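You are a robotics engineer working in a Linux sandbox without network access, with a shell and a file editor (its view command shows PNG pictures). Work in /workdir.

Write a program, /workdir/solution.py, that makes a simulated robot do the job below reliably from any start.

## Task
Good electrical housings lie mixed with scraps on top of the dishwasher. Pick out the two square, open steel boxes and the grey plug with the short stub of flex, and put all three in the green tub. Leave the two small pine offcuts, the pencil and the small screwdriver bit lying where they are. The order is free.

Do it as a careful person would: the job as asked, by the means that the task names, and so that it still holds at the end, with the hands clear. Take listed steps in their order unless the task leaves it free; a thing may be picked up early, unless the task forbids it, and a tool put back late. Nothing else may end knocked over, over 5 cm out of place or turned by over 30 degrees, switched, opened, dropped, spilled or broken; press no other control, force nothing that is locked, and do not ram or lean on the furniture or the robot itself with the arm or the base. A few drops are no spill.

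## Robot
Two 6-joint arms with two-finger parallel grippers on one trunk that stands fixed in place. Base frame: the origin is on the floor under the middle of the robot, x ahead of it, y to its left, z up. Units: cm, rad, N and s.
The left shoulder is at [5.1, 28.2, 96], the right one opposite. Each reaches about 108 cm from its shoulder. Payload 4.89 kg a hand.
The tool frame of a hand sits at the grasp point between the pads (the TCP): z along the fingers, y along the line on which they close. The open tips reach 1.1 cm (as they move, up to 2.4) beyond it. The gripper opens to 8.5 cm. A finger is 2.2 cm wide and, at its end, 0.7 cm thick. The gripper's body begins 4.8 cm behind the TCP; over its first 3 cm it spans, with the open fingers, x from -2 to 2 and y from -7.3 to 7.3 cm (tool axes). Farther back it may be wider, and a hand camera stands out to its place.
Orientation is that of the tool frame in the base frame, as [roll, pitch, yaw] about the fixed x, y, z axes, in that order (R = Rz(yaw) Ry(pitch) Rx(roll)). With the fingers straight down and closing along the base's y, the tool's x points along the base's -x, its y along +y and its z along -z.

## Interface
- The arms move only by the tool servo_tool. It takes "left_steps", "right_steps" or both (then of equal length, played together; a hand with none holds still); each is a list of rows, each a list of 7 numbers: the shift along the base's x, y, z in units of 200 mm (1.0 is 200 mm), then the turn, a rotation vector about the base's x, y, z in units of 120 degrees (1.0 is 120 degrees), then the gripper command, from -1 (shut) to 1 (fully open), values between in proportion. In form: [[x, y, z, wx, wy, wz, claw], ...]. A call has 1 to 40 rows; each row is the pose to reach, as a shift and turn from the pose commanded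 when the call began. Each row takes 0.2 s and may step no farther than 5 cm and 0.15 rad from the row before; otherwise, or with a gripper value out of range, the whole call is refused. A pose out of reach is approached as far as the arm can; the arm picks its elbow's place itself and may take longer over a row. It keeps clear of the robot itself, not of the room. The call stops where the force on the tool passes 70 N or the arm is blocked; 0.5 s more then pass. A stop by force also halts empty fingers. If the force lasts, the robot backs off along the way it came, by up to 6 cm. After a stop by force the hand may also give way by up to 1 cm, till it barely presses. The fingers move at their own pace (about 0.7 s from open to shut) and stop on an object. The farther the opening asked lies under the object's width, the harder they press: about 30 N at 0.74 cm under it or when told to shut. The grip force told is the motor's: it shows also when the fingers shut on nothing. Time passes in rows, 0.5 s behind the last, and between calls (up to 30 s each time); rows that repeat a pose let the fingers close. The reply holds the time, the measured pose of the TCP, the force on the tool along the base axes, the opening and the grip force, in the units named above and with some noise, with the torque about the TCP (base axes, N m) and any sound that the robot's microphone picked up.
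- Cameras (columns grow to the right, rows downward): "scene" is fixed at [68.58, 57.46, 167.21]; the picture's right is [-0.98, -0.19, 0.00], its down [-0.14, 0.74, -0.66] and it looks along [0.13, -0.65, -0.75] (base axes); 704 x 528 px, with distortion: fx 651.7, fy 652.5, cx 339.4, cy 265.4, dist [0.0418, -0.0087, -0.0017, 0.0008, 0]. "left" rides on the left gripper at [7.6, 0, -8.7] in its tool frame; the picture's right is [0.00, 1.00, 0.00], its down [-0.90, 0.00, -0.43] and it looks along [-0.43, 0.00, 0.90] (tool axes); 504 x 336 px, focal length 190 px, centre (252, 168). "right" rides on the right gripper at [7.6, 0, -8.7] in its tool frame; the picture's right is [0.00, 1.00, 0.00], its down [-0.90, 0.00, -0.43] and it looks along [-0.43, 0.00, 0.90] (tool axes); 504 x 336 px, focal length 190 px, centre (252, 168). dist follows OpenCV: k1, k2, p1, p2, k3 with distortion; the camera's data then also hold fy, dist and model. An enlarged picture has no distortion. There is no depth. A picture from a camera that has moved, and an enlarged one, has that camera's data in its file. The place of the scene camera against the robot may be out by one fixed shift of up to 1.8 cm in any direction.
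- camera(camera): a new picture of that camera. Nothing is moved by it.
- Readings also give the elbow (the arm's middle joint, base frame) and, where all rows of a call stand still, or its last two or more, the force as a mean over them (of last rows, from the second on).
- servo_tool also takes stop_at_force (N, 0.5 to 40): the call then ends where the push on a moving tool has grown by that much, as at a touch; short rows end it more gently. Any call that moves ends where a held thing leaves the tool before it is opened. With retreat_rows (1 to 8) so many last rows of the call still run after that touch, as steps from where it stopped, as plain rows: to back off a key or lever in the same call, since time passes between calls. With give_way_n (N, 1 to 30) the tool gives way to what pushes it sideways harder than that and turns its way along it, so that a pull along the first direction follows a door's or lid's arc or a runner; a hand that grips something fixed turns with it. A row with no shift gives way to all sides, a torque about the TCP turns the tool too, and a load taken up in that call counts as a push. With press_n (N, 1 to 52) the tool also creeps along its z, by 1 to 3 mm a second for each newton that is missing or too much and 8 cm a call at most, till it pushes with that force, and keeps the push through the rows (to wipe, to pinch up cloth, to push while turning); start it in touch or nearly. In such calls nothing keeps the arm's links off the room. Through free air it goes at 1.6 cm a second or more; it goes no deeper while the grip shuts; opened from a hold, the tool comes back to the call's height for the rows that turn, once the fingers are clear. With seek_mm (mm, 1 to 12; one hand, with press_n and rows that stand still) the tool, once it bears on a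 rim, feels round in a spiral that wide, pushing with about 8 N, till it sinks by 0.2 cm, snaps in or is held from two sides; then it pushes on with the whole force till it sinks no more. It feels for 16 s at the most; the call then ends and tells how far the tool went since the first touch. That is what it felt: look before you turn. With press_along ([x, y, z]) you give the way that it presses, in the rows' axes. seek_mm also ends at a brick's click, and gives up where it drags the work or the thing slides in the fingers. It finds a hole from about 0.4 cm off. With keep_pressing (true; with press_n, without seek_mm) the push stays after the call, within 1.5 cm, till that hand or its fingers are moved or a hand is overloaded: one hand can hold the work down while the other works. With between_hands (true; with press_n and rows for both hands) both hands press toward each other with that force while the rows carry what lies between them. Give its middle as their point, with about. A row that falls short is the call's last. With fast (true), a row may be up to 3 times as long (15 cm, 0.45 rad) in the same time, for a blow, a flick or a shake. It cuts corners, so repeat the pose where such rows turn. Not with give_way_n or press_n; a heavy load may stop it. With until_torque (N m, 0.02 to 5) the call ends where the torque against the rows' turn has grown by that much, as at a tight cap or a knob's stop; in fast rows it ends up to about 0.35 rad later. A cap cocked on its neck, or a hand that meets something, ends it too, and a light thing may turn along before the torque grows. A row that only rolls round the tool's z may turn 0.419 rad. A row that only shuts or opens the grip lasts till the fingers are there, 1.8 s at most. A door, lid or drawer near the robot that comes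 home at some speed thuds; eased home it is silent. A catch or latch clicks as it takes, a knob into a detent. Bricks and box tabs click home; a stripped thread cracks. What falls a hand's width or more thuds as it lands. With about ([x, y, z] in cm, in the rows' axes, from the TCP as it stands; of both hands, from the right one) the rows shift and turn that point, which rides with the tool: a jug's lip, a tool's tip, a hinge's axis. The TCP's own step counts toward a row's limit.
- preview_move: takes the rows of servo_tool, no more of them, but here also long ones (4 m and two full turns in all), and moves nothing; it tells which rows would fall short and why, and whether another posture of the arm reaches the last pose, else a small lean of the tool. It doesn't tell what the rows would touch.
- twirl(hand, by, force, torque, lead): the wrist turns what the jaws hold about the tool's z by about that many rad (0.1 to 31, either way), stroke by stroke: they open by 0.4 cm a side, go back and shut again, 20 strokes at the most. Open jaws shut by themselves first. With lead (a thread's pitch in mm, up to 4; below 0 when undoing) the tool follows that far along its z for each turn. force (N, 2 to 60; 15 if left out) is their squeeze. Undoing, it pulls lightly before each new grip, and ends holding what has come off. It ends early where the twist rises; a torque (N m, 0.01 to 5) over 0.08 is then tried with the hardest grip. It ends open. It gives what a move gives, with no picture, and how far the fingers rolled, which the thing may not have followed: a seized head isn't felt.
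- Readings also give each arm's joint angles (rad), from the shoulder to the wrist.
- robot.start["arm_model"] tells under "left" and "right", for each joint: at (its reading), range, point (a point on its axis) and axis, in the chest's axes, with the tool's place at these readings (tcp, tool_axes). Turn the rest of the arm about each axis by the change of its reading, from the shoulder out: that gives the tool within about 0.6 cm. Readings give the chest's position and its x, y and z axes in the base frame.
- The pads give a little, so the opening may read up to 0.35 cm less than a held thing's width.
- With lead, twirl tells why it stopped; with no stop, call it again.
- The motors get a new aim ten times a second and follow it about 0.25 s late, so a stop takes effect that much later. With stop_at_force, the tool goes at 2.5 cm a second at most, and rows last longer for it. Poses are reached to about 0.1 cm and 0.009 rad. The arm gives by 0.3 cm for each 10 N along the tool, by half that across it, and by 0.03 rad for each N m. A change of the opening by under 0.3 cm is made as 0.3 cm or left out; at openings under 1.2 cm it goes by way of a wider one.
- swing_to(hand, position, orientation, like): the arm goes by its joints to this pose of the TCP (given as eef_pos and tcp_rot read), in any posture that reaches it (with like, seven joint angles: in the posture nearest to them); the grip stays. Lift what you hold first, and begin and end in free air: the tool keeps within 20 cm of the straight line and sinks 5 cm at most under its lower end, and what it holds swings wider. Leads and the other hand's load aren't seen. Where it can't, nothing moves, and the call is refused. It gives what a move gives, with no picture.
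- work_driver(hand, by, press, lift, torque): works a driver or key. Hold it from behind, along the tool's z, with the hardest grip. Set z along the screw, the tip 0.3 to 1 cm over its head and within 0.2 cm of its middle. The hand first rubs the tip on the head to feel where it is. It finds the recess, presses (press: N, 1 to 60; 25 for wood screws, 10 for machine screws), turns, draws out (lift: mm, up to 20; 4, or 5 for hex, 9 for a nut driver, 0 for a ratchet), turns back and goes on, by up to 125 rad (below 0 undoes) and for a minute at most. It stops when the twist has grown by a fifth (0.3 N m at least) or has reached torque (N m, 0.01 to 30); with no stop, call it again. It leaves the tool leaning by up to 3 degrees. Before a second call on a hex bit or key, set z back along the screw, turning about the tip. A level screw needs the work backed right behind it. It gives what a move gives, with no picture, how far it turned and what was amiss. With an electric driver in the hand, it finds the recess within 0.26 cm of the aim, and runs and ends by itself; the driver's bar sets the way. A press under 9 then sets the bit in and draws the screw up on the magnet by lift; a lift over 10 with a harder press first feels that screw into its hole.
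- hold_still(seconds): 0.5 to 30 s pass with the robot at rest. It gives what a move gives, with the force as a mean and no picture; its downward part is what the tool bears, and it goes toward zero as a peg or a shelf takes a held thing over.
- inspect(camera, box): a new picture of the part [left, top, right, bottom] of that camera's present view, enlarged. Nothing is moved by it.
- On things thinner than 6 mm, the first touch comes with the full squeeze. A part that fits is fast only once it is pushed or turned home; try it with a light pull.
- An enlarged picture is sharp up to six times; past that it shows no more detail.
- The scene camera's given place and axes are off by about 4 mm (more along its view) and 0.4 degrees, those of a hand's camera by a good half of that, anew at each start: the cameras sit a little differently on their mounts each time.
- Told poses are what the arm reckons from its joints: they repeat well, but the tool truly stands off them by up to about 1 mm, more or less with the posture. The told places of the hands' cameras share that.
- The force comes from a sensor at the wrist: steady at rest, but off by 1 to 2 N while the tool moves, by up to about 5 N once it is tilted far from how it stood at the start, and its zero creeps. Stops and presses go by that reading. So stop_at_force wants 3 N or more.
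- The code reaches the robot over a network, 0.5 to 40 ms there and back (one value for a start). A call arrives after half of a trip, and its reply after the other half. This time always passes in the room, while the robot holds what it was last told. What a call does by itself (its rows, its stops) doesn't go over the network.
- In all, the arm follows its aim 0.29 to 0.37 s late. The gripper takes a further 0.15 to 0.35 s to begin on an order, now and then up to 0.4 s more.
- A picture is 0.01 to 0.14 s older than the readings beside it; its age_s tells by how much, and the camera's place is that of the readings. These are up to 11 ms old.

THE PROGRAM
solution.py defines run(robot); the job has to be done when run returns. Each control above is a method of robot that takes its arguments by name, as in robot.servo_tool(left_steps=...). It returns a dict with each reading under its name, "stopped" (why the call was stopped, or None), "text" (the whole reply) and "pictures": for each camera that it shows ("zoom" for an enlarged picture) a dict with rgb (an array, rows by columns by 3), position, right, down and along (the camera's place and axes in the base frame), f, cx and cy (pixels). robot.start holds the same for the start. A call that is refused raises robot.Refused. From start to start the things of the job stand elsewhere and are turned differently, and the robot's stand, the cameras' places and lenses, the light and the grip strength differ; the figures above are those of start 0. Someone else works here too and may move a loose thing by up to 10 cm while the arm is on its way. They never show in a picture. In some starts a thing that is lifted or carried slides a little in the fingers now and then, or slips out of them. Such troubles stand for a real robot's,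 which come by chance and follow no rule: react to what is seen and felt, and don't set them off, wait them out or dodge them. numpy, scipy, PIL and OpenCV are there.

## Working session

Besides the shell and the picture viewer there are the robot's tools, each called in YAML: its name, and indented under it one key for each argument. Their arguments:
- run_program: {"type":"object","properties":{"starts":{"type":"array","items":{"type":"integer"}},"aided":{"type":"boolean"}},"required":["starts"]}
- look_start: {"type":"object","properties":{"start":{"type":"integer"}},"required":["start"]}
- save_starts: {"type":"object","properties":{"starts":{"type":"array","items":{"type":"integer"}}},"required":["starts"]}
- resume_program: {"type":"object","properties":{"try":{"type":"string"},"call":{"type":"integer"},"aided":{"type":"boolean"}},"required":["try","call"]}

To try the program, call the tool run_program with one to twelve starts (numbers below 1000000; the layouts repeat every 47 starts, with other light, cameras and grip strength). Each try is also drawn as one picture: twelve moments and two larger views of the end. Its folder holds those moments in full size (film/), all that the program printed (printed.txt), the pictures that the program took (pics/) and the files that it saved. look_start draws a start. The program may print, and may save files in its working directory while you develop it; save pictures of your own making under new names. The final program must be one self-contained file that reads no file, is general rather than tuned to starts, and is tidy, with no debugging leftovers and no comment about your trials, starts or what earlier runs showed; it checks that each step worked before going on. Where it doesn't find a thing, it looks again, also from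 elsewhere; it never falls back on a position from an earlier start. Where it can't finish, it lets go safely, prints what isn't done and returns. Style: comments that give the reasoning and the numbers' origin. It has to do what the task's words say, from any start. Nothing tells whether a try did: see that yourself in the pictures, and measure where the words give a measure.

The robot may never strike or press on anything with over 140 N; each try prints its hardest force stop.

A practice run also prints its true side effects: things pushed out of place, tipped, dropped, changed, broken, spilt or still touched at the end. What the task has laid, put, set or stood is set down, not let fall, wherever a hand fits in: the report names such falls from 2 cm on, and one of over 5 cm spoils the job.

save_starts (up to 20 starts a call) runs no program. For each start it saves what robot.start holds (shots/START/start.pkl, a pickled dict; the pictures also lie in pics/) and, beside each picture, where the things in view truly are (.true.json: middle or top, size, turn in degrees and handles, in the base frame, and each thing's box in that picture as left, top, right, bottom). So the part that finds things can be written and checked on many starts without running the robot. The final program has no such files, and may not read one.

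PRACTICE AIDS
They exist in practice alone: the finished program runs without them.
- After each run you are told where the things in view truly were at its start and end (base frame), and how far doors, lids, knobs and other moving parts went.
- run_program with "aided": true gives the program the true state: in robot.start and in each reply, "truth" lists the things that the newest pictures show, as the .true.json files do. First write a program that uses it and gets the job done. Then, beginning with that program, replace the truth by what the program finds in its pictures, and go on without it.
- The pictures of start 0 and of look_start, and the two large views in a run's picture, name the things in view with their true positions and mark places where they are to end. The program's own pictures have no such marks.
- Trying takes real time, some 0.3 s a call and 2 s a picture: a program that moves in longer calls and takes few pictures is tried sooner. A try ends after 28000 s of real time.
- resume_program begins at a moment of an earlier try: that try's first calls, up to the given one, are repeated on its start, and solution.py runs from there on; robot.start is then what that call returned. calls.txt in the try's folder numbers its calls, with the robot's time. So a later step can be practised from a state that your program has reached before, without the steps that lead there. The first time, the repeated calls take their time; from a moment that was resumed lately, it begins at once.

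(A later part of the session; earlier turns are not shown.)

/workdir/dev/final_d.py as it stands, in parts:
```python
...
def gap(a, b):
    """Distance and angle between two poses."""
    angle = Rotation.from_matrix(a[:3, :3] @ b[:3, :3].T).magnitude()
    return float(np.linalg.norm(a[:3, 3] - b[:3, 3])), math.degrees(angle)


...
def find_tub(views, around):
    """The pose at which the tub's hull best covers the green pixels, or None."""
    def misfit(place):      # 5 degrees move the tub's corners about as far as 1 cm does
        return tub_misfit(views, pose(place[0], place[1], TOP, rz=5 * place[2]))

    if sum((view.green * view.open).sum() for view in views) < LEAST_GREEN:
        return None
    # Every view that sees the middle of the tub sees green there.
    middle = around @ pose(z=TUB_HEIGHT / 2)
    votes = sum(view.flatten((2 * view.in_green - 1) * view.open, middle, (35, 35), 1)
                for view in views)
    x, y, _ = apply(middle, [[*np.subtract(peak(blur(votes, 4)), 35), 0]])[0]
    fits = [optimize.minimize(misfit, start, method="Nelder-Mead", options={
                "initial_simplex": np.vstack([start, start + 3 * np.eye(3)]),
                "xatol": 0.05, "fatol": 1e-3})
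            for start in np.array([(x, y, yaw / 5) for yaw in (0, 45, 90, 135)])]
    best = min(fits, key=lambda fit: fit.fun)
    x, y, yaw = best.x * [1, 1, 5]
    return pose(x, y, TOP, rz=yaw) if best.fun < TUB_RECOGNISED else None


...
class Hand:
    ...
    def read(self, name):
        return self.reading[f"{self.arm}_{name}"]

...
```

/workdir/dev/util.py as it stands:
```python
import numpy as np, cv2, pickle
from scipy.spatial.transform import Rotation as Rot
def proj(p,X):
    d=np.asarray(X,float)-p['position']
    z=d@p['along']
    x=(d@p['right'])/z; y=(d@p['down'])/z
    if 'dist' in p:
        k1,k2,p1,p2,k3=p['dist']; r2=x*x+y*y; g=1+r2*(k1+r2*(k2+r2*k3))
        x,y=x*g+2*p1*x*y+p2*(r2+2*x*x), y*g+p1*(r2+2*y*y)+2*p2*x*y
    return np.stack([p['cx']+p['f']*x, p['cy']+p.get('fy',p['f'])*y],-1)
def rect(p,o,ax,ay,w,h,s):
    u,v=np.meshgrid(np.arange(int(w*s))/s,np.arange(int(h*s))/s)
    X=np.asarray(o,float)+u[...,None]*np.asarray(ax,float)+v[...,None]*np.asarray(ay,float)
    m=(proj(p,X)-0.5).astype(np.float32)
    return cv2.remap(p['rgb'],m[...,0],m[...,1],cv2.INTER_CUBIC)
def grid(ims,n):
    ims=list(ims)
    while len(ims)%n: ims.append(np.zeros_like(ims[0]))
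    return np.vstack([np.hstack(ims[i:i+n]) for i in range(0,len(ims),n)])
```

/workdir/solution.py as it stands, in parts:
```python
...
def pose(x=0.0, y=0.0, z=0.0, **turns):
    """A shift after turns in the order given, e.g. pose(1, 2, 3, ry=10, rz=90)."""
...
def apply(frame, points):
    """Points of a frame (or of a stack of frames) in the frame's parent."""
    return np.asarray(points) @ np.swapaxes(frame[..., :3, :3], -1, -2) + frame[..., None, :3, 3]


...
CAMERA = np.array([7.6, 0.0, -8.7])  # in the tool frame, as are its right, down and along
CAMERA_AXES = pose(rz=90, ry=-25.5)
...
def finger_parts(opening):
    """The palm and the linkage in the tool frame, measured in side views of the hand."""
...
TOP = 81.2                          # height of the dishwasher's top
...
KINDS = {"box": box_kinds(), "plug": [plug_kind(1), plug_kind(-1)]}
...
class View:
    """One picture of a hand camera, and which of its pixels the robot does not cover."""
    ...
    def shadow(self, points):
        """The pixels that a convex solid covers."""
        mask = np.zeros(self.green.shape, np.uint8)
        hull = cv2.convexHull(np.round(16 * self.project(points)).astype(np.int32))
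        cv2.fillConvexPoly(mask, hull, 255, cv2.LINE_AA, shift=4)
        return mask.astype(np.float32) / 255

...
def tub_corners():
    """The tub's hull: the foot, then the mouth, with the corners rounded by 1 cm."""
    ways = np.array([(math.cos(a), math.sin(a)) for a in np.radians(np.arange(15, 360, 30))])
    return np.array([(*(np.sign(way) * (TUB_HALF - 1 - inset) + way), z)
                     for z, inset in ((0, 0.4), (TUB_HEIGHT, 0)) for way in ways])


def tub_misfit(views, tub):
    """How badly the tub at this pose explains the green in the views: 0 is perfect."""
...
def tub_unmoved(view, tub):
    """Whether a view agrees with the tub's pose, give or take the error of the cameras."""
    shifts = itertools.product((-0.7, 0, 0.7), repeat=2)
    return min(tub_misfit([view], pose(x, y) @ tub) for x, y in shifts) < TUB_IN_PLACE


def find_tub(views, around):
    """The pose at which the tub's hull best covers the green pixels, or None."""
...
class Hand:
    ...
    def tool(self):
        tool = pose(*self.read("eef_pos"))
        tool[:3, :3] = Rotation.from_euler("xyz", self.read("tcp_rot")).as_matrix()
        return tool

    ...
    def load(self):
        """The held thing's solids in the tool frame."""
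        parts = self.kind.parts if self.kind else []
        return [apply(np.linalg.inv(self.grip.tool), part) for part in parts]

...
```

View /workdir/runs/045_start505/film.png

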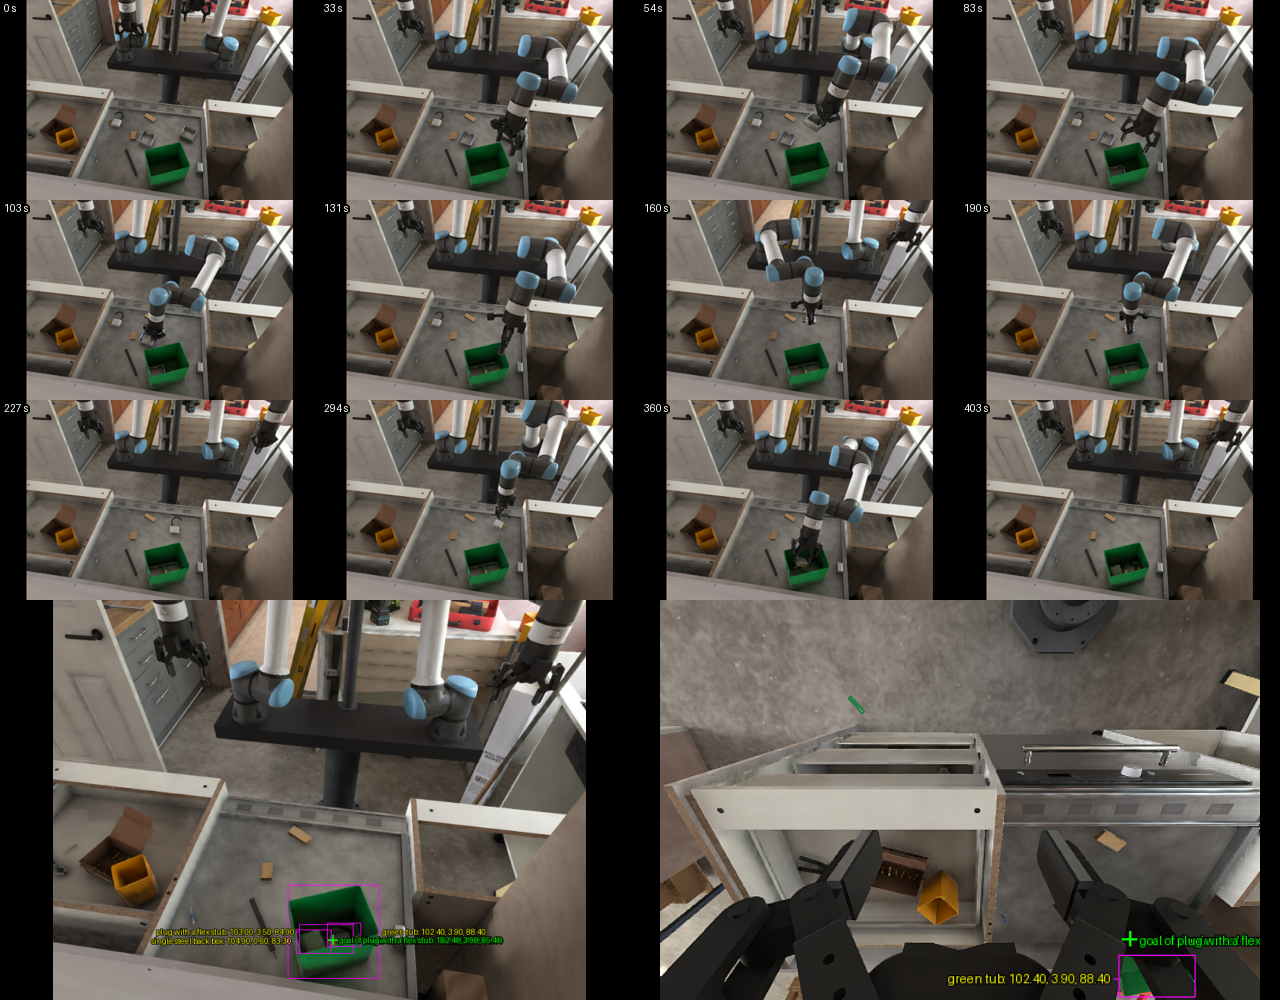

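View /workdir/runs/046_start515/film.png

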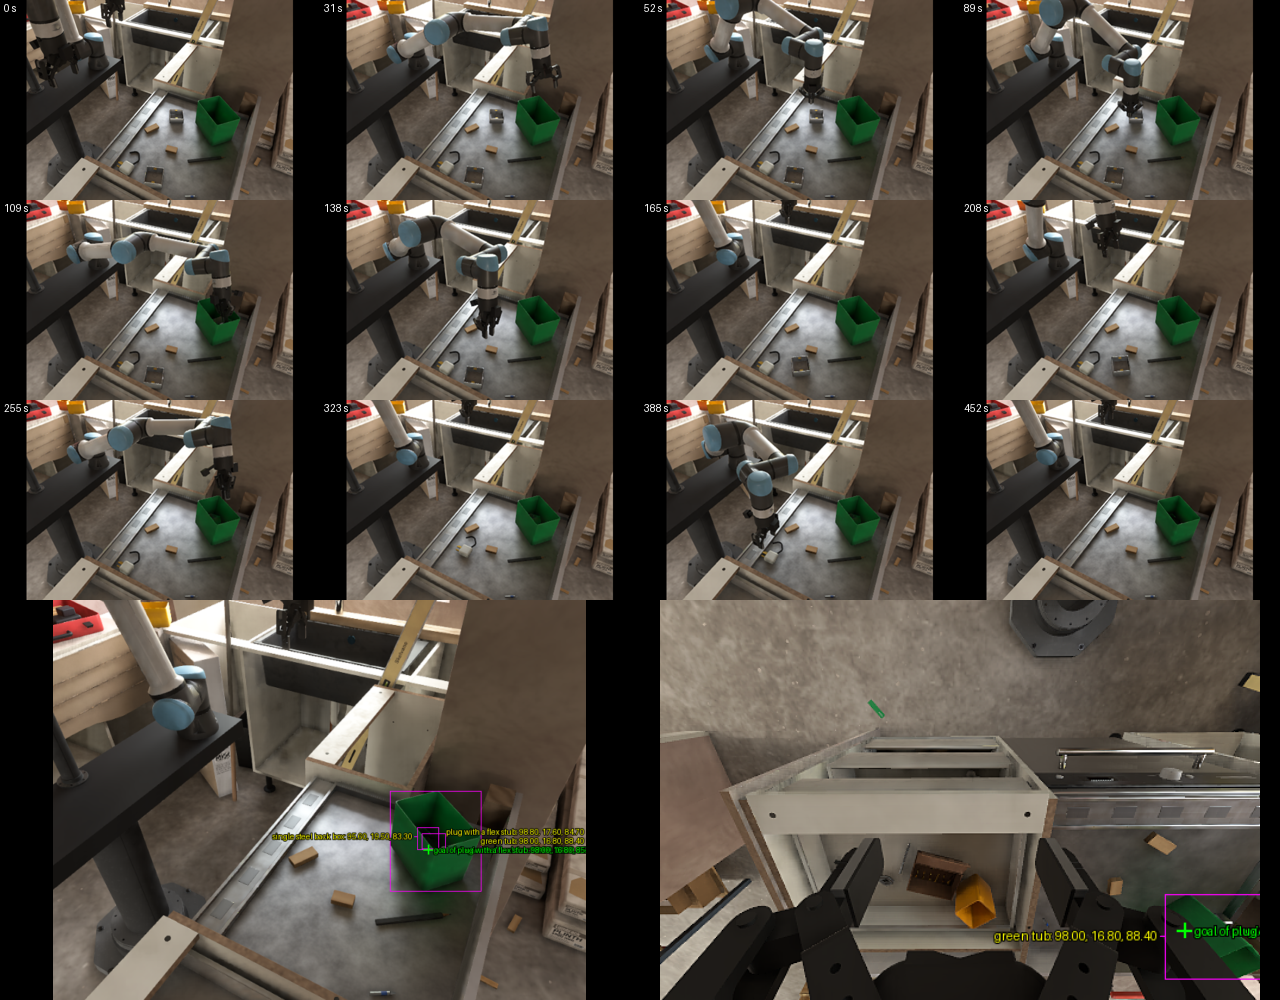

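```bash
cd /workdir && cat dev/g.py; ls runs/045_start505/pics | grep -v json | tr '\n' ' '; echo; sed -n 55,100p runs/045_start505/calls.txt | cut -c1-170
```

```text
import sys; sys.path.insert(0,'/workdir/dev')
import cv2,glob
from util import grid
d=glob.glob(f'/workdir/runs/{sys.argv[1]}*')[0]
fs=sorted(glob.glob(d+'/pics/*_zoom.png')+[f for f in glob.glob(d+'/pics/*_left.png')+glob.glob(d+'/pics/*_right.png') if '000_' not in f])
if len(sys.argv)>2: fs=[f for n in sys.argv[2:] for f in fs if int(f.split('/')[-1][:3])==int(n)]
ims=[]
for f in fs:
    im=cv2.imread(f); cv2.putText(im,f.split('/')[-1][:3],(4,16),0,.6,(0,255,255),2); ims.append(im)
g=grid(ims,3 if len(ims)<=9 else 5)
if g.shape[1]>1600: g=cv2.resize(g,None,fx=1600/g.shape[1],fy=1600/g.shape[1],interpolation=cv2.INTER_AREA)
cv2.imwrite('/workdir/dev/v.png',g)
000_left.png 000_right.png 000_scene.png 004_zoom.png 006_zoom.png 010_zoom.png 012_zoom.png 015_zoom.png 018_zoom.png 023_left.png 029_left.png 041_zoom.png 044_zoom.png 049_left.png 053_left.png 063_zoom.png 065_zoom.png 069_zoom.png 074_right.png 086_zoom.png 090_left.png 094_left.png 098_zoom.png 100_zoom.png 103_zoom.png 109_zoom.png 111_zoom.png 114_zoom.png 117_zoom.png 119_zoom.png 124_left.png 130_zoom.png 132_zoom.png 135_zoom.png 137_zoom.png 140_zoom.png 144_left.png 150_zoom.png 152_zoom.png 155_zoom.png 157_zoom.png 160_zoom.png 164_left.png 167_left.png 175_zoom.png 177_zoom.png 181_zoom.png 183_zoom.png 186_zoom.png 188_zoom.png 
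55 152.3 s servo_tool
56 152.3 s camera
57 154.3 s servo_tool
58 160.0 s servo_tool
59 161.4 s servo_tool
60 166.2 s servo_tool
61 167.8 s servo_tool
62 169.9 s servo_tool
63 176.6 s servo_tool
64 180.9 s servo_tool
65 180.9 s inspect
66 182.7 s servo_tool
67 185.9 s servo_tool
68 188.5 s servo_tool
69 188.5 s camera
70 190.5 s servo_tool
71 196.2 s servo_tool
72 196.2 s camera
73 202.0 s servo_tool
74 207.7 s servo_tool
75 207.7 s inspect
76 210.2 s servo_tool
77 210.3 s inspect
78 212.8 s servo_tool
79 212.8 s inspect
80 219.4 s servo_tool
81 222.8 s servo_tool
82 227.4 s servo_tool
83 230.4 s servo_tool
84 230.5 s inspect
85 232.4 s servo_tool
86 232.4 s inspect
87 236.2 s servo_tool
88 239.3 s servo_tool
89 239.3 s inspect
90 241.2 s servo_tool
91 241.2 s inspect
92 253.3 s servo_tool
93 253.3 s inspect
94 255.1 s servo_tool
95 258.6 s servo_tool
96 260.4 s servo_tool
97 260.4 s camera
98 262.5 s servo_tool
99 264.0 s servo_tool
100 268.2 s servo_tool
```

```bash
cd /workdir && OMP_NUM_THREADS=1 python -B dev/g.py 045_start505 65 86 90 94 98 100 103 167 175; cat runs/045_start505/pics/098_zoom.json | head -c 600
```

```text
{"position": [98.58, 5.6, 113.64], "right": [-0.7904, -0.5272, -0.3118], "down": [-0.5588, 0.8292, 0.0142], "along": [0.2511, 0.1855, -0.95], "f": 198.1, "cx": 241.0, "cy": 175.3, "age_s": 0.114}
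```

View /workdir/dev/v.png

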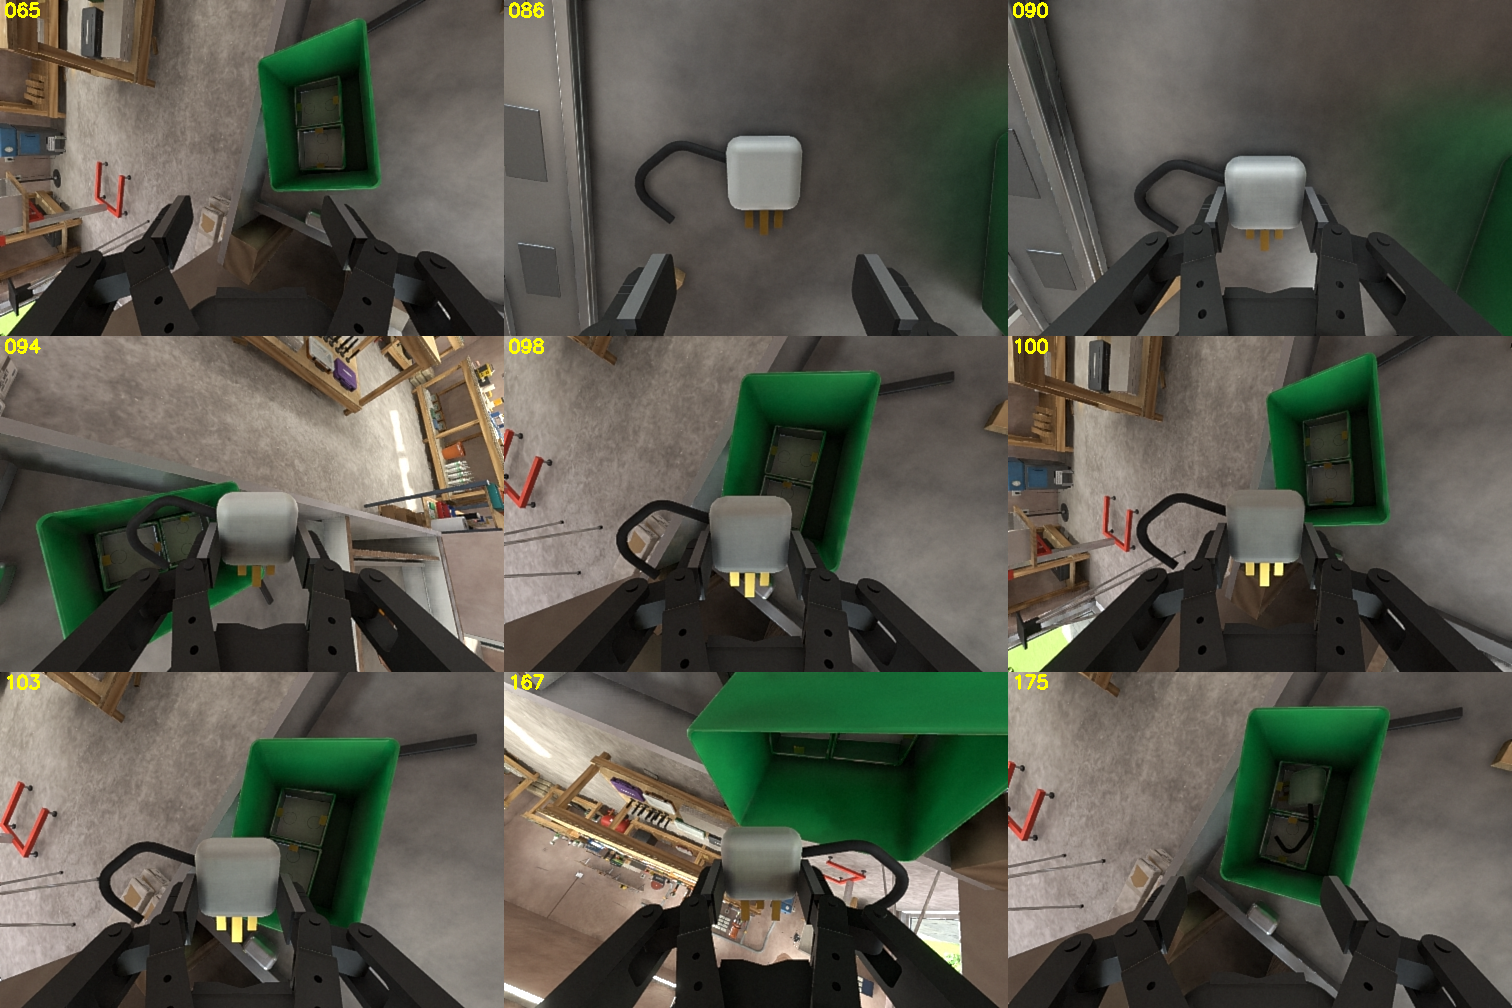

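```bash
cd /workdir && cat > dev/t505.py <<'E'
import sys, json; sys.path.insert(0,'/workdir'); sys.dont_write_bytecode=True
import numpy as np, cv2
import solution as S
from solution import *
d='runs/045_start505/pics/'
tub=pose(102.4,3.9,TOP,rz=113)
kind=KINDS['plug'][0]
# the body grip that best explains the plug's place in the picture
def load_pic(n):
    p=json.load(open(d+n+'.json')); p={k:np.array(v) if isinstance(v,list) else v for k,v in p.items()}
    p['rgb']=cv2.imread(d+n+'.png')[...,::-1].copy(); return p
def tool_of(p):
    cam=np.eye(4); cam[:3,:3]=np.c_[p['right'],p['down'],p['along']]; cam[:3,3]=p['position']
    return cam@np.linalg.inv(pose(*CAMERA)@CAMERA_AXES)
p=load_pic('090_left'); t=tool_of(p); print('tool at grip',t[:3,3].round(1),t[:3,2].round(2))
grips=[g for g in kind.grips if g.width==5 and g.opening==7.2 and abs(g.tool[2,2])>0.999]
ims=[]
for g in grips:
  pins=apply(np.linalg.inv(g.tool),kind.parts[1]).mean(0)
  if pins[0]>0: continue
  for n in ['065_zoom','094_left','098_zoom','100_zoom','103_zoom','175_zoom']:
    p=load_pic(n); t=tool_of(p); held=n[:3] not in('065','175')
    cov=finger_parts(4.8 if held else 8.5)+([apply(np.linalg.inv(g.tool),q) for q in kind.parts] if held else [])
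    v=View(p,[apply(t,q) for q in cov])
    old=S.TUB_RECOGNISED; S.TUB_RECOGNISED=9; f=find_tub([v],tub); S.TUB_RECOGNISED=old
    print(n,'misfit true %.3f'%tub_misfit([v],tub),'unmoved',tub_unmoved(v,tub),'fit',f[:2,3].round(1),round(math.degrees(math.atan2(f[1,0],f[0,0]))%180),'misfit %.3f'%tub_misfit([v],f))
    im=np.dstack([v.shadow(apply(tub,tub_corners()))*120, v.in_green*200, (1-v.open)*150]).astype(np.uint8); ims.append(im)
cv2.imwrite('dev/v.png',np.vstack([np.hstack(ims[:3]),np.hstack(ims[3:6])]))
E
OMP_NUM_THREADS=1 python -B dev/t505.py
```

```text
tool at grip [79.3  3.3 84. ] [-0. -0. -1.]
065_zoom misfit true 0.045 unmoved True fit [102.3   4.1] 113 misfit 0.041
094_left misfit true 0.257 unmoved False fit [ 88.5 -37. ] 0 misfit 0.481
098_zoom misfit true 0.143 unmoved False fit [102.3   4.2] 112 misfit 0.122
100_zoom misfit true 0.130 unmoved True fit [105.5   3. ] 24 misfit 0.318
103_zoom misfit true 0.135 unmoved True fit [102.3   4.1] 113 misfit 0.119
175_zoom misfit true 0.172 unmoved False fit [105.6  -3.7] 113 misfit 0.450
```

View /workdir/dev/v.png

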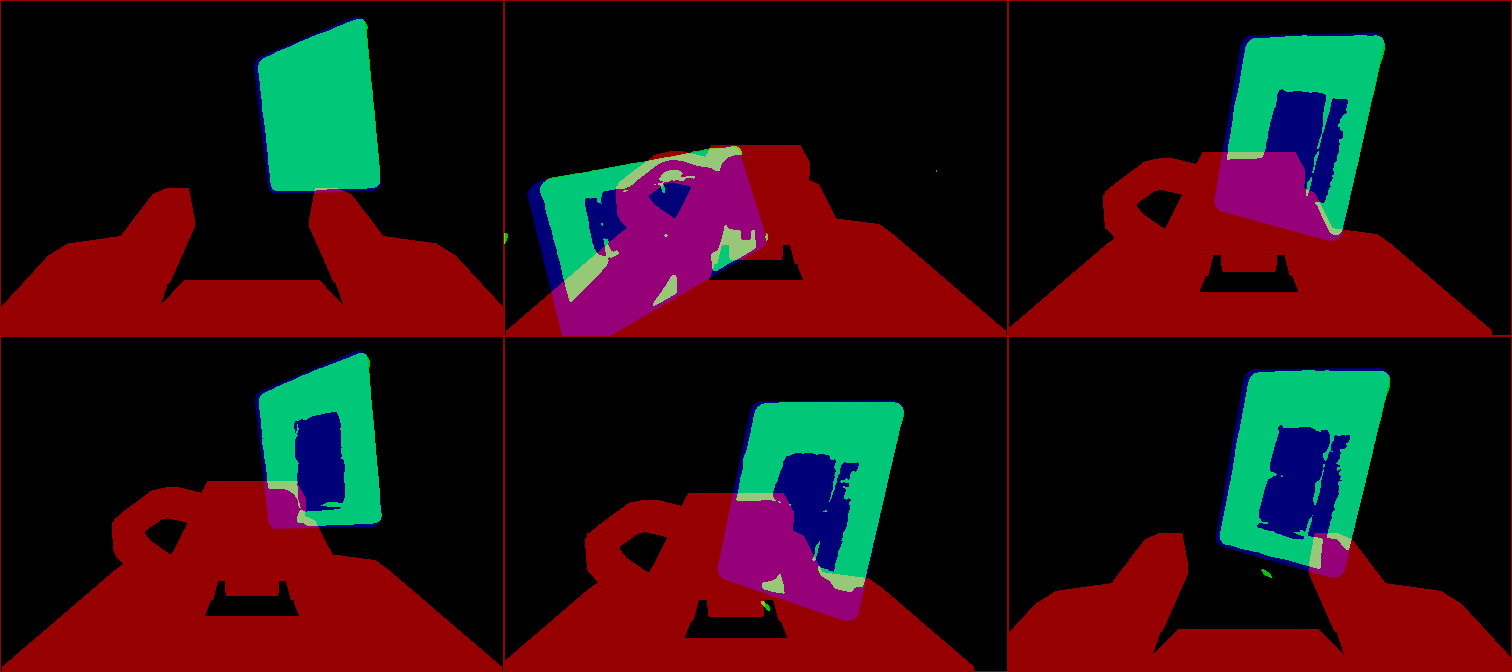

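```bash
cd /workdir && cat > dev/tubfit.py <<'E'
import sys, json, glob, importlib.util; sys.dont_write_bytecode=True
import numpy as np, cv2, math
from multiprocessing import Pool
def mod(path):
    sp=importlib.util.spec_from_file_location('m'+str(abs(hash(path))),path); m=importlib.util.module_from_spec(sp); sys.modules[sp.name]=m; sp.loader.exec_module(m); return m
MODS=[mod(p) for p in sys.argv[1:]]; S=MODS[0]
END={482:(105.7,17,15),483:(98.1,7.4,84),484:(102.4,11.8,0),485:(100,16.4,0),486:(100,17,0),487:(94.8,11.9,-178),488:(88.1,13.6,100),489:(102.1,14.7,-90),490:(95,17.4,0),491:(100.8,13.7,164),492:(89.9,15.8,-58),493:(87.5,10.8,-177),
494:(102.9,21,21),495:(105,18,-95),496:(97,7.7,-154),497:(100.2,10.4,84),498:(92.1,13.8,-70),499:(88.2,23.3,10),500:(98,12.7,0),501:(90.4,19.6,-48),502:(97.1,20.7,-101),503:(101.7,12.4,-172),504:(100.4,14.9,13),505:(102.4,3.9,113),506:(92.1,5.1,96),507:(91.8,19.9,-145),508:(95.4,16.9,169),509:(87.7,11.5,-88),510:(106.9,8,11),511:(100.4,19.3,-11),512:(88.3,15.5,-21),513:(94.9,11.3,0),514:(102.6,6.6,74),515:(98,16.8,-43),516:(90,12.1,-26),522:(88.5,13.3,146)}
MOVED={484,487,488,491,493,496,500,510,516}
def load(f):
    p=json.load(open(f)); return {k:np.array(v) if isinstance(v,list) else v for k,v in p.items()}
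def tool_of(p):
    cam=np.eye(4); cam[:3,:3]=np.c_[p['right'],p['down'],p['along']]; cam[:3,3]=p['position']
    return cam@np.linalg.inv(S.pose(*S.CAMERA)@S.CAMERA_AXES)
kind=S.KINDS['plug'][0]
G=[g for g in kind.grips if g.width==5 and g.opening==7.2 and abs(g.tool[2,2])>0.999]
def job(a):
    s,f=a; x,y,yaw=END[s]; tub=S.pose(x,y,S.TOP,rz=yaw); p=load(f); p['rgb']=cv2.imread(f[:-5]+'.png')[...,::-1].copy(); t=tool_of(p)
    rng=np.random.default_rng(s+int(f.split('/')[-1][:3])); out=[]
    for held in (0,1):
        q=dict(p); cov=S.finger_parts(8.5)
        if held:   # paint a held plug over the picture
            g=G[rng.integers(2)]; extra=S.finger_parts(4.8)+[S.apply(np.linalg.inv(g.tool),k) for k in kind.parts]; cov=cov+extra
            v=S.View(p,[]); m=sum(v.shadow(S.apply(t,k)) for k in extra)>0.5
            q['rgb']=p['rgb'].copy(); q['rgb'][m]=60
        for shift in (0.3,7):
            a_=rng.uniform(0,6.28); around=S.pose(shift*math.cos(a_),shift*math.sin(a_))@tub
            row=[]
            for M in MODS:
                r=M.find_tub([M.View(q,[S.apply(t,k) for k in cov])],around)
                if r is None: row.append('none'); continue
                d,an=S.gap(r,tub); an=min(an,180-an)
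                row.append('ok' if d<1.0 and an<6 else 'wrong')
            out.append((held,shift,s,f.split('/')[-1][:3],row))
    return out
if __name__=='__main__':
    jobs=[]
    for s,(x,y,yaw) in END.items():
        fs=[]
        for f in sorted(glob.glob(f'/workdir/runs/04[456]_start{s}/pics/*_zoom.json')):
            p=load(f)
            if p['f']<270 and 113<p['position'][2]<125 and math.dist(p['position'][:2],(x,y))<14: fs.append(f)
        jobs+=[(s,f) for f in fs[(1 if s in MOVED else 0):]]
    res=sum(Pool(8).map(job,jobs),[])
    import collections
    for i,path in enumerate(sys.argv[1:]):
        print(path,len(jobs),'views')
        for held in (0,1):
            for shift in (0.3,7): print('  held',held,'shift',shift,dict(collections.Counter(r[4][i] for r in res if r[0]==held and r[1]==shift)))
    print([(r[:4],r[4][-1]) for r in res if r[4][-1]!='ok'])
E
python - <<'E'
s=open('/workdir/solution.py').read()
old=s[s.index("    fits = [optimize.minimize(misfit, start"):s.index("    best = min(fits")]
new='''    # Where the hand hides a part of the rim, the contents do not count as green and the votes
    # fall on a wall; so the fit also starts from the given pose itself.
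    given = math.degrees(math.atan2(around[1, 0], around[0, 0]))
    starts = [(*around[:2, 3], given)] + [(x, y, given + turn) for turn in (0, 45, 90, 135)]
    fits = [optimize.minimize(misfit, start, method="Nelder-Mead", options={
                "initial_simplex": np.vstack([start, start + 3 * np.eye(3)]),
                "xatol": 0.05, "fatol": 1e-3})
            for start in np.divide(starts, [1, 1, 5])]
'''
open('/workdir/dev/cand_e.py','w').write(s.replace(old,new))
E
nproc; time OMP_NUM_THREADS=1 python -B dev/tubfit.py dev/final_d.py dev/cand_e.py
```

```text
2
dev/final_d.py 147 views
  held 0 shift 0.3 {'ok': 143, 'wrong': 1, 'none': 3}
  held 0 shift 7 {'ok': 141, 'wrong': 1, 'none': 5}
  held 1 shift 0.3 {'ok': 121, 'wrong': 7, 'none': 19}
  held 1 shift 7 {'ok': 117, 'wrong': 10, 'none': 20}
dev/cand_e.py 147 views
  held 0 shift 0.3 {'ok': 144, 'wrong': 1, 'none': 2}
  held 0 shift 7 {'ok': 144, 'wrong': 1, 'none': 2}
  held 1 shift 0.3 {'ok': 146, 'wrong': 1}
  held 1 shift 7 {'ok': 136, 'wrong': 4, 'none': 7}
[((1, 0.3, 483, '015'), 'wrong'), ((1, 7, 483, '078'), 'wrong'), ((0, 0.3, 483, '098'), 'wrong'), ((0, 7, 483, '098'), 'wrong'), ((1, 7, 484, '173'), 'none'), ((1, 7, 489, '078'), 'none'), ((1, 7, 491, '111'), 'none'), ((1, 7, 494, '105'), 'wrong'), ((1, 7, 496, '153'), 'none'), ((1, 7, 502, '138'), 'none'), ((0, 0.3, 505, '098'), 'none'), ((0, 7, 505, '098'), 'none'), ((0, 0.3, 505, '103'), 'none'), ((0, 7, 505, '103'), 'none'), ((1, 7, 505, '175'), 'none'), ((1, 7, 514, '037'), 'wrong'), ((1, 7, 514, '119'), 'none'), ((1, 7, 515, '125'), 'wrong')]
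real	7m8.241s
user	13m55.423s
sys	0m7.195s
```

```bash
cd /workdir && cat > dev/tf2.py <<'E'
import sys; sys.dont_write_bytecode=True; sys.argv=['x','dev/cand_e.py']; sys.path.insert(0,'dev')
from tubfit import *
for s,n in ((483,'098'),(483,'015'),(483,'078')):
    f=glob.glob(f'runs/04[456]_start{s}/pics/{n}_zoom.json')[0]
    x,y,yaw=END[s]; tub=S.pose(x,y,S.TOP,rz=yaw); p=load(f); p['rgb']=cv2.imread(f[:-5]+'.png')[...,::-1].copy(); t=tool_of(p)
    v=S.View(p,[S.apply(t,k) for k in S.finger_parts(8.5)]); r=S.find_tub([v],tub)
    print(s,n,'off by',np.round(S.gap(r,tub),2),(r-tub)[:2,3].round(2),'misfit',round(S.tub_misfit([v],r),3),'true',round(S.tub_misfit([v],tub),3))
E
OMP_NUM_THREADS=1 python -B dev/tf2.py; OMP_NUM_THREADS=1 python -B dev/g.py 044_start483 15 78 98
```

```text
483 098 off by [3.22 0.15] [-0.55 -3.17] misfit 0.133 true 0.243
483 015 off by [0.65 0.47] [-0.26 -0.59] misfit 0.004 true 0.054
483 078 off by [  0.69 179.73] [-0.25 -0.64] misfit 0.005 true 0.069
```

View /workdir/dev/v.png

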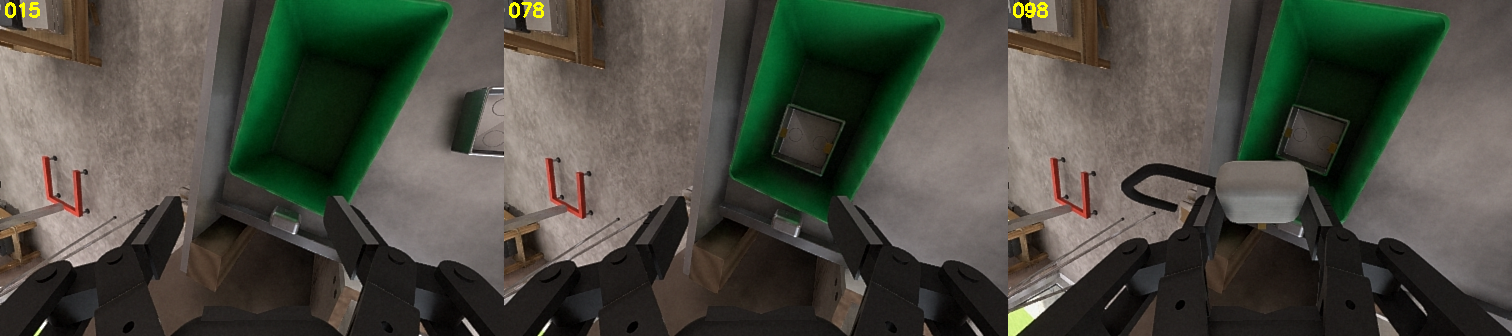

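```bash
cd /workdir && cp dev/cand_e.py solution.py && cp solution.py dev/final_e.py && diff dev/final_d.py solution.py; awk 'length>100' solution.py; python -B -c "import solution; print('ok')"; md5sum solution.py
```

```text
518a519,522
>     # Where the hand hides a part of the rim, the contents do not count as green and the votes
>     # fall on a wall; so the fit also starts from the given pose itself.
>     given = math.degrees(math.atan2(around[1, 0], around[0, 0]))
>     starts = [(*around[:2, 3], given)] + [(x, y, given + turn) for turn in (0, 45, 90, 135)]
522c526
<             for start in np.array([(x, y, yaw / 5) for yaw in (0, 45, 90, 135)])]
---
>             for start in np.divide(starts, [1, 1, 5])]
ok
764ad8ff82c630a1f567cdc7cfb5f0d9  solution.py
```

run_program:
  starts: [517,518,519,520,521,523,524,525,526,527,528,552]
  aided: false

```text
start 517: the program ran to its end; ended at 328 s after 116 calls; force stops 0; side effects: none; picture: runs/047_start517/film.png
truly, at the start (base frame, cm): single steel back box middle [85.0, 13.4, 82.9], turned 98.0 degrees; green tub middle [102.1, 16.9, 88.4], turned -7.0 degrees; single steel back box middle [93.4, -11.8, 82.9], turned 93.0 degrees; plug with a flex stub middle [81.3, -15.1, 82.4], turned 146.0 degrees
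truly, at the end (base frame, cm): single steel back box middle [105.7, 17.1, 83.3], turned -98.0 degrees; green tub middle [103.0, 16.9, 88.4], turned -8.0 degrees; single steel back box middle [101.9, 17.3, 86.8], turned -96.0 degrees; plug with a flex stub middle [105.1, 17.1, 88.9], turned -98.0 degrees
truly, parts that move: built-in dishwasher program dial turns from 0 (shut) to 240 (open) degrees: 0 at the start, 0 to 0 on the way, 0 at the end; built-in dishwasher door turns from 0 (shut) to 88 (open) degrees: -0 at the start, -0 to -0 on the way, -0 at the end; top peninsula drawer slides from 0 (shut) to 400 (open) mm: 0 at the start, 0 to 0 on the way, 0 at the end
Looking again, as the fingers did not close on the box as planned.
The box is in the tub.
The box is in the tub.
The plug is in the tub.
Both boxes and the plug are in the tub.

start 518: the program ran to its end; ended at 187 s after 72 calls; force stops 0; side effects: none; picture: runs/047_start518/film.png
truly, at the start (base frame, cm): single steel back box middle [76.1, 11.7, 82.9], turned 22.0 degrees; green tub middle [93.1, 10.0, 88.4], turned 91.0 degrees; single steel back box middle [86.1, -19.7, 82.9], turned 101.0 degrees; plug with a flex stub middle [76.2, -21.5, 82.4], turned 10.0 degrees
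truly, at the end (base frame, cm): single steel back box middle [93.3, 5.5, 83.3], turned 1.0 degrees; green tub middle [93.1, 9.8, 88.4], turned 91.0 degrees; single steel back box middle [93.2, 12.9, 84.9], turned -179.0 degrees; plug with a flex stub middle [93.5, 7.1, 87.8], turned 9.0 degrees
truly, parts that move: built-in dishwasher program dial turns from 0 (shut) to 240 (open) degrees: 0 at the start, 0 to 0 on the way, 0 at the end; top peninsula drawer slides from 0 (shut) to 400 (open) mm: 0 at the start, 0 to 0 on the way, 0 at the end
The box is in the tub.
The box is in the tub.
The plug is in the tub.
Both boxes and the plug are in the tub.

start 519: the program ran to its end; ended at 227 s after 87 calls; force stops 0; side effects: none; picture: runs/047_start519/film.png
truly, at the start (base frame, cm): single steel back box middle [78.2, 21.2, 82.9], turned 21.0 degrees; green tub middle [99.7, 15.9, 88.4], turned 29.0 degrees; single steel back box middle [99.2, -13.2, 82.9], turned -13.0 degrees; plug with a flex stub middle [71.4, -12.3, 82.4], turned -147.0 degrees
truly, at the end (base frame, cm): single steel back box middle [103.5, 16.4, 83.3], turned -67.0 degrees; green tub middle [99.7, 15.9, 88.4], turned 29.0 degrees; single steel back box middle [96.2, 14.5, 84.9], turned 114.0 degrees; plug with a flex stub middle [100.7, 14.4, 86.7], turned -77.0 degrees
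truly, parts that move: built-in dishwasher program dial turns from 0 (shut) to 240 (open) degrees: 0 at the start, 0 to 0 on the way, 0 at the end
The box is in the tub.
The box is in the tub.
The plug is in the tub.
Both boxes and the plug are in the tub.

start 520: the program ran to its end; ended at 229 s after 86 calls; force stops 0; side effects: none; picture: runs/047_start520/film.png
truly, at the start (base frame, cm): single steel back box middle [74.9, 24.1, 82.9], turned -125.0 degrees; green tub middle [91.9, 15.2, 88.4], turned -82.0 degrees; single steel back box middle [91.1, -20.0, 82.9], turned -167.0 degrees; plug with a flex stub middle [73.5, -17.8, 82.4], turned 5.0 degrees; pine offcut middle [71.0, 3.1, 81.9], turned 60.0 degrees
truly, at the end (base frame, cm): single steel back box middle [92.2, 10.8, 83.3], turned -172.0 degrees; green tub middle [91.9, 15.1, 88.4], turned -82.0 degrees; single steel back box middle [91.8, 18.4, 84.9], turned 8.0 degrees; plug with a flex stub middle [93.2, 12.1, 87.9], turned 28.0 degrees
truly, parts that move: built-in dishwasher program dial turns from 0 (shut) to 240 (open) degrees: 0 at the start, 0 to 0 on the way, 0 at the end; top peninsula drawer slides from 0 (shut) to 400 (open) mm: 0 at the start, 0 to 0 on the way, 0 at the end; built-in dishwasher door turns from 0 (shut) to 88 (open) degrees: -0 at the start, -0 to -0 on the way, -0 at the end
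The box is in the tub.
The box is in the tub.
The plug is in the tub.
Both boxes and the plug are in the tub.

start 521: the program ran to its end; ended at 292 s after 112 calls; force stops 0; side effects: none; picture: runs/047_start521/film.png
truly, at the start (base frame, cm): single steel back box middle [85.9, 15.6, 82.9], turned 160.0 degrees; green tub middle [104.1, 16.8, 88.4], turned 174.0 degrees; single steel back box middle [94.2, -13.3, 82.9], turned -177.0 degrees; plug with a flex stub middle [79.1, -17.1, 82.4], turned -21.0 degrees
truly, at the end (base frame, cm): single steel back box middle [107.2, 16.1, 83.3], turned -97.0 degrees; green tub middle [104.1, 16.8, 88.4], turned 174.0 degrees; single steel back box middle [107.8, 16.4, 86.8], turned 77.0 degrees; plug with a flex stub middle [104.4, 17.0, 88.0], turned -100.0 degrees
truly, parts that move: built-in dishwasher program dial turns from 0 (shut) to 240 (open) degrees: 0 at the start, 0 to 0 on the way, 0 at the end
The box is in the tub.
Looking again, as the fingers did not close on the box as planned.
The box is in the tub.
The plug is in the tub.
Both boxes and the plug are in the tub.

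start 523: the program ran to its end; ended at 236 s after 87 calls; force stops 0; side effects: none; picture: runs/047_start523/film.png
truly, at the start (base frame, cm): single steel back box middle [80.3, 24.9, 82.9], turned -146.0 degrees; green tub middle [101.4, 19.7, 88.4], turned 26.0 degrees; single steel back box middle [91.1, -15.7, 82.9], turned -131.0 degrees; plug with a flex stub middle [74.3, -12.1, 82.4], turned 43.0 degrees
truly, at the end (base frame, cm): single steel back box middle [105.4, 20.8, 83.3], turned -65.0 degrees; green tub middle [101.4, 19.7, 88.4], turned 26.0 degrees; single steel back box middle [97.5, 18.4, 83.3], turned 119.0 degrees; plug with a flex stub middle [100.0, 18.5, 86.3], turned -60.0 degrees
truly, parts that move: built-in dishwasher program dial turns from 0 (shut) to 240 (open) degrees: 0 at the start, 0 to 0 on the way, 0 at the end
The box is in the tub.
The box is in the tub.
The plug is in the tub.
Both boxes and the plug are in the tub.

start 524: the program ran to its end; ended at 225 s after 86 calls; force stops 0; side effects: none; picture: runs/047_start524/film.png
truly, at the start (base frame, cm): single steel back box middle [76.2, 20.2, 82.9], turned -94.0 degrees; green tub middle [98.4, 12.8, 88.4], turned 16.0 degrees; single steel back box middle [84.0, -15.6, 82.9], turned -5.0 degrees; plug with a flex stub middle [71.6, -24.2, 82.4], turned 17.0 degrees
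truly, at the end (base frame, cm): single steel back box middle [93.6, 12.0, 83.3], turned -74.0 degrees; green tub middle [89.8, 11.2, 88.4], turned 15.0 degrees; single steel back box middle [93.5, 11.2, 86.8], turned -73.0 degrees; plug with a flex stub middle [88.2, 9.8, 89.7], turned -60.0 degrees
truly, parts that move: built-in dishwasher program dial turns from 0 (shut) to 240 (open) degrees: 0 at the start, 0 to 0 on the way, 0 at the end; top peninsula drawer slides from 0 (shut) to 400 (open) mm: 0 at the start, 0 to 0 on the way, 0 at the end
Looking again, as the tub seems to have been moved.
The box is in the tub.
The box is in the tub.
The plug is in the tub.
Both boxes and the plug are in the tub.

start 525: the program ran to its end; ended at 471 s after 182 calls; force stops 0; side effects: none; picture: runs/047_start525/film.png
truly, at the start (base frame, cm): single steel back box middle [81.0, 6.7, 82.9], turned 5.0 degrees; green tub middle [95.0, 16.3, 88.4], turned 0.0 degrees; single steel back box middle [89.5, -9.6, 82.9], turned 177.0 degrees; plug with a flex stub middle [80.5, -26.6, 82.4], turned 97.0 degrees
truly, at the end (base frame, cm): single steel back box middle [95.9, 15.0, 85.2], turned -102.0 degrees; green tub middle [94.3, 14.6, 88.4], turned -6.0 degrees; single steel back box middle [88.4, 14.3, 85.2], turned -92.0 degrees; plug with a flex stub middle [93.2, 15.8, 90.0], turned -122.0 degrees
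truly, parts that move: built-in dishwasher program dial turns from 0 (shut) to 240 (open) degrees: 0 at the start, 0 to 0 on the way, 0 at the end; top peninsula drawer slides from 0 (shut) to 400 (open) mm: 0 at the start, 0 to 0 on the way, 0 at the end
Looking again, as the box slipped from the left hand.
Looking again, as the box slipped from the left hand.
The box is in the tub.
Looking again, as the box slipped from the left hand.
Looking again, as the box slipped from the left hand.
The box is in the tub.
Looking again, as the plug slipped from the left hand.
The plug is in the tub.
Both boxes and the plug are in the tub.

start 526: the program ran to its end; ended at 257 s after 101 calls; force stops 0; side effects: none; picture: runs/047_start526/film.png
truly, at the start (base frame, cm): single steel back box middle [72.0, 13.3, 82.9], turned -41.0 degrees; green tub middle [87.2, 11.7, 88.4], turned -98.0 degrees; single steel back box middle [88.7, -26.1, 82.9], turned 77.0 degrees; plug with a flex stub middle [74.9, -15.1, 82.4], turned -157.0 degrees
truly, at the end (base frame, cm): single steel back box middle [86.0, 7.7, 83.3], turned -9.0 degrees; green tub middle [87.2, 11.6, 88.4], turned -98.0 degrees; single steel back box middle [88.4, 15.1, 83.3], turned -8.0 degrees; plug with a flex stub middle [86.9, 10.6, 87.2], turned 142.0 degrees
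truly, parts that move: built-in dishwasher program dial turns from 0 (shut) to 240 (open) degrees: 0 at the start, 0 to 0 on the way, 0 at the end; top peninsula drawer slides from 0 (shut) to 400 (open) mm: 0 at the start, 0 to 0 on the way, 0 at the end
The box is in the tub.
Looking again, as the box slipped from the right hand.
The box is in the tub.
The plug is in the tub.
Both boxes and the plug are in the tub.

start 527: the program ran to its end; ended at 319 s after 124 calls; force stops 0; side effects: none; picture: runs/047_start527/film.png
truly, at the start (base frame, cm): single steel back box middle [76.4, 20.5, 82.9], turned -94.0 degrees; green tub middle [90.5, 12.9, 88.4], turned 94.0 degrees; single steel back box middle [95.9, -22.1, 82.9], turned 112.0 degrees; plug with a flex stub middle [76.9, -14.1, 82.4], turned 113.0 degrees; pine offcut middle [76.5, 2.0, 81.9], turned 60.0 degrees
truly, at the end (base frame, cm): single steel back box middle [90.0, 16.3, 83.3], turned 4.0 degrees; green tub middle [90.5, 12.9, 88.4], turned 95.0 degrees; single steel back box middle [90.2, 16.2, 86.9], turned 179.0 degrees; plug with a flex stub middle [89.7, 10.6, 88.7], turned -2.0 degrees
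truly, parts that move: built-in dishwasher program dial turns from 0 (shut) to 240 (open) degrees: 0 at the start, 0 to 0 on the way, 0 at the end; top peninsula drawer slides from 0 (shut) to 400 (open) mm: 0 at the start, 0 to 0 on the way, 0 at the end
The box is in the tub.
Looking again, as the box slipped from the right hand.
The box is in the tub.
Looking again, as the plug slipped from the left hand.
The plug is in the tub.
Both boxes and the plug are in the tub.

start 528: the program ran to its end; ended at 277 s after 103 calls; force stops 0; side effects: none; picture: runs/047_start528/film.png
truly, at the start (base frame, cm): single steel back box middle [94.2, 14.5, 82.9], turned 108.0 degrees; green tub middle [92.9, -0.5, 88.4], turned -3.0 degrees; single steel back box middle [94.5, -26.7, 82.9], turned 104.0 degrees; plug with a flex stub middle [76.2, -25.2, 82.4], turned -14.0 degrees
truly, at the end (base frame, cm): single steel back box middle [87.8, -1.6, 85.1], turned -3.0 degrees; green tub middle [91.9, -0.4, 88.4], turned -3.0 degrees; single steel back box middle [94.7, -0.7, 83.3], turned -92.0 degrees; plug with a flex stub middle [91.1, 0.2, 85.5], turned -112.0 degrees
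truly, parts that move: built-in dishwasher program dial turns from 0 (shut) to 240 (open) degrees: 0 at the start, 0 to 0 on the way, 0 at the end
The box is in the tub.
Looking again, as the fingers did not close on the box as planned.
The box is in the tub.
The plug is in the tub.
Both boxes and the plug are in the tub.

start 552: the program ran to its end; ended at 299 s after 107 calls; force stops 0; side effects: none; picture: runs/047_start552/film.png
truly, at the start (base frame, cm): single steel back box middle [80.2, 14.4, 82.9], turned 67.0 degrees; green tub middle [102.2, 4.1, 88.4], turned 113.0 degrees; single steel back box middle [86.8, -7.5, 82.9], turned -13.0 degrees; plug with a flex stub middle [74.7, -28.0, 82.4], turned -95.0 degrees
truly, at the end (base frame, cm): single steel back box middle [103.9, 3.4, 83.3], turned -160.0 degrees; green tub middle [102.4, 4.1, 88.4], turned 113.0 degrees; single steel back box middle [103.4, 1.8, 86.8], turned -145.0 degrees; plug with a flex stub middle [103.5, 3.7, 89.1], turned -165.0 degrees
truly, parts that move: built-in dishwasher program dial turns from 0 (shut) to 240 (open) degrees: 0 at the start, 0 to 0 on the way, 0 at the end; top peninsula drawer slides from 0 (shut) to 400 (open) mm: 0 at the start, 0 to 0 on the way, 0 at the end
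The box is in the tub.
The box is in the tub.
Looking again, as the plug slipped from the left hand.
The plug is in the tub.
Both boxes and the plug are in the tub.
```

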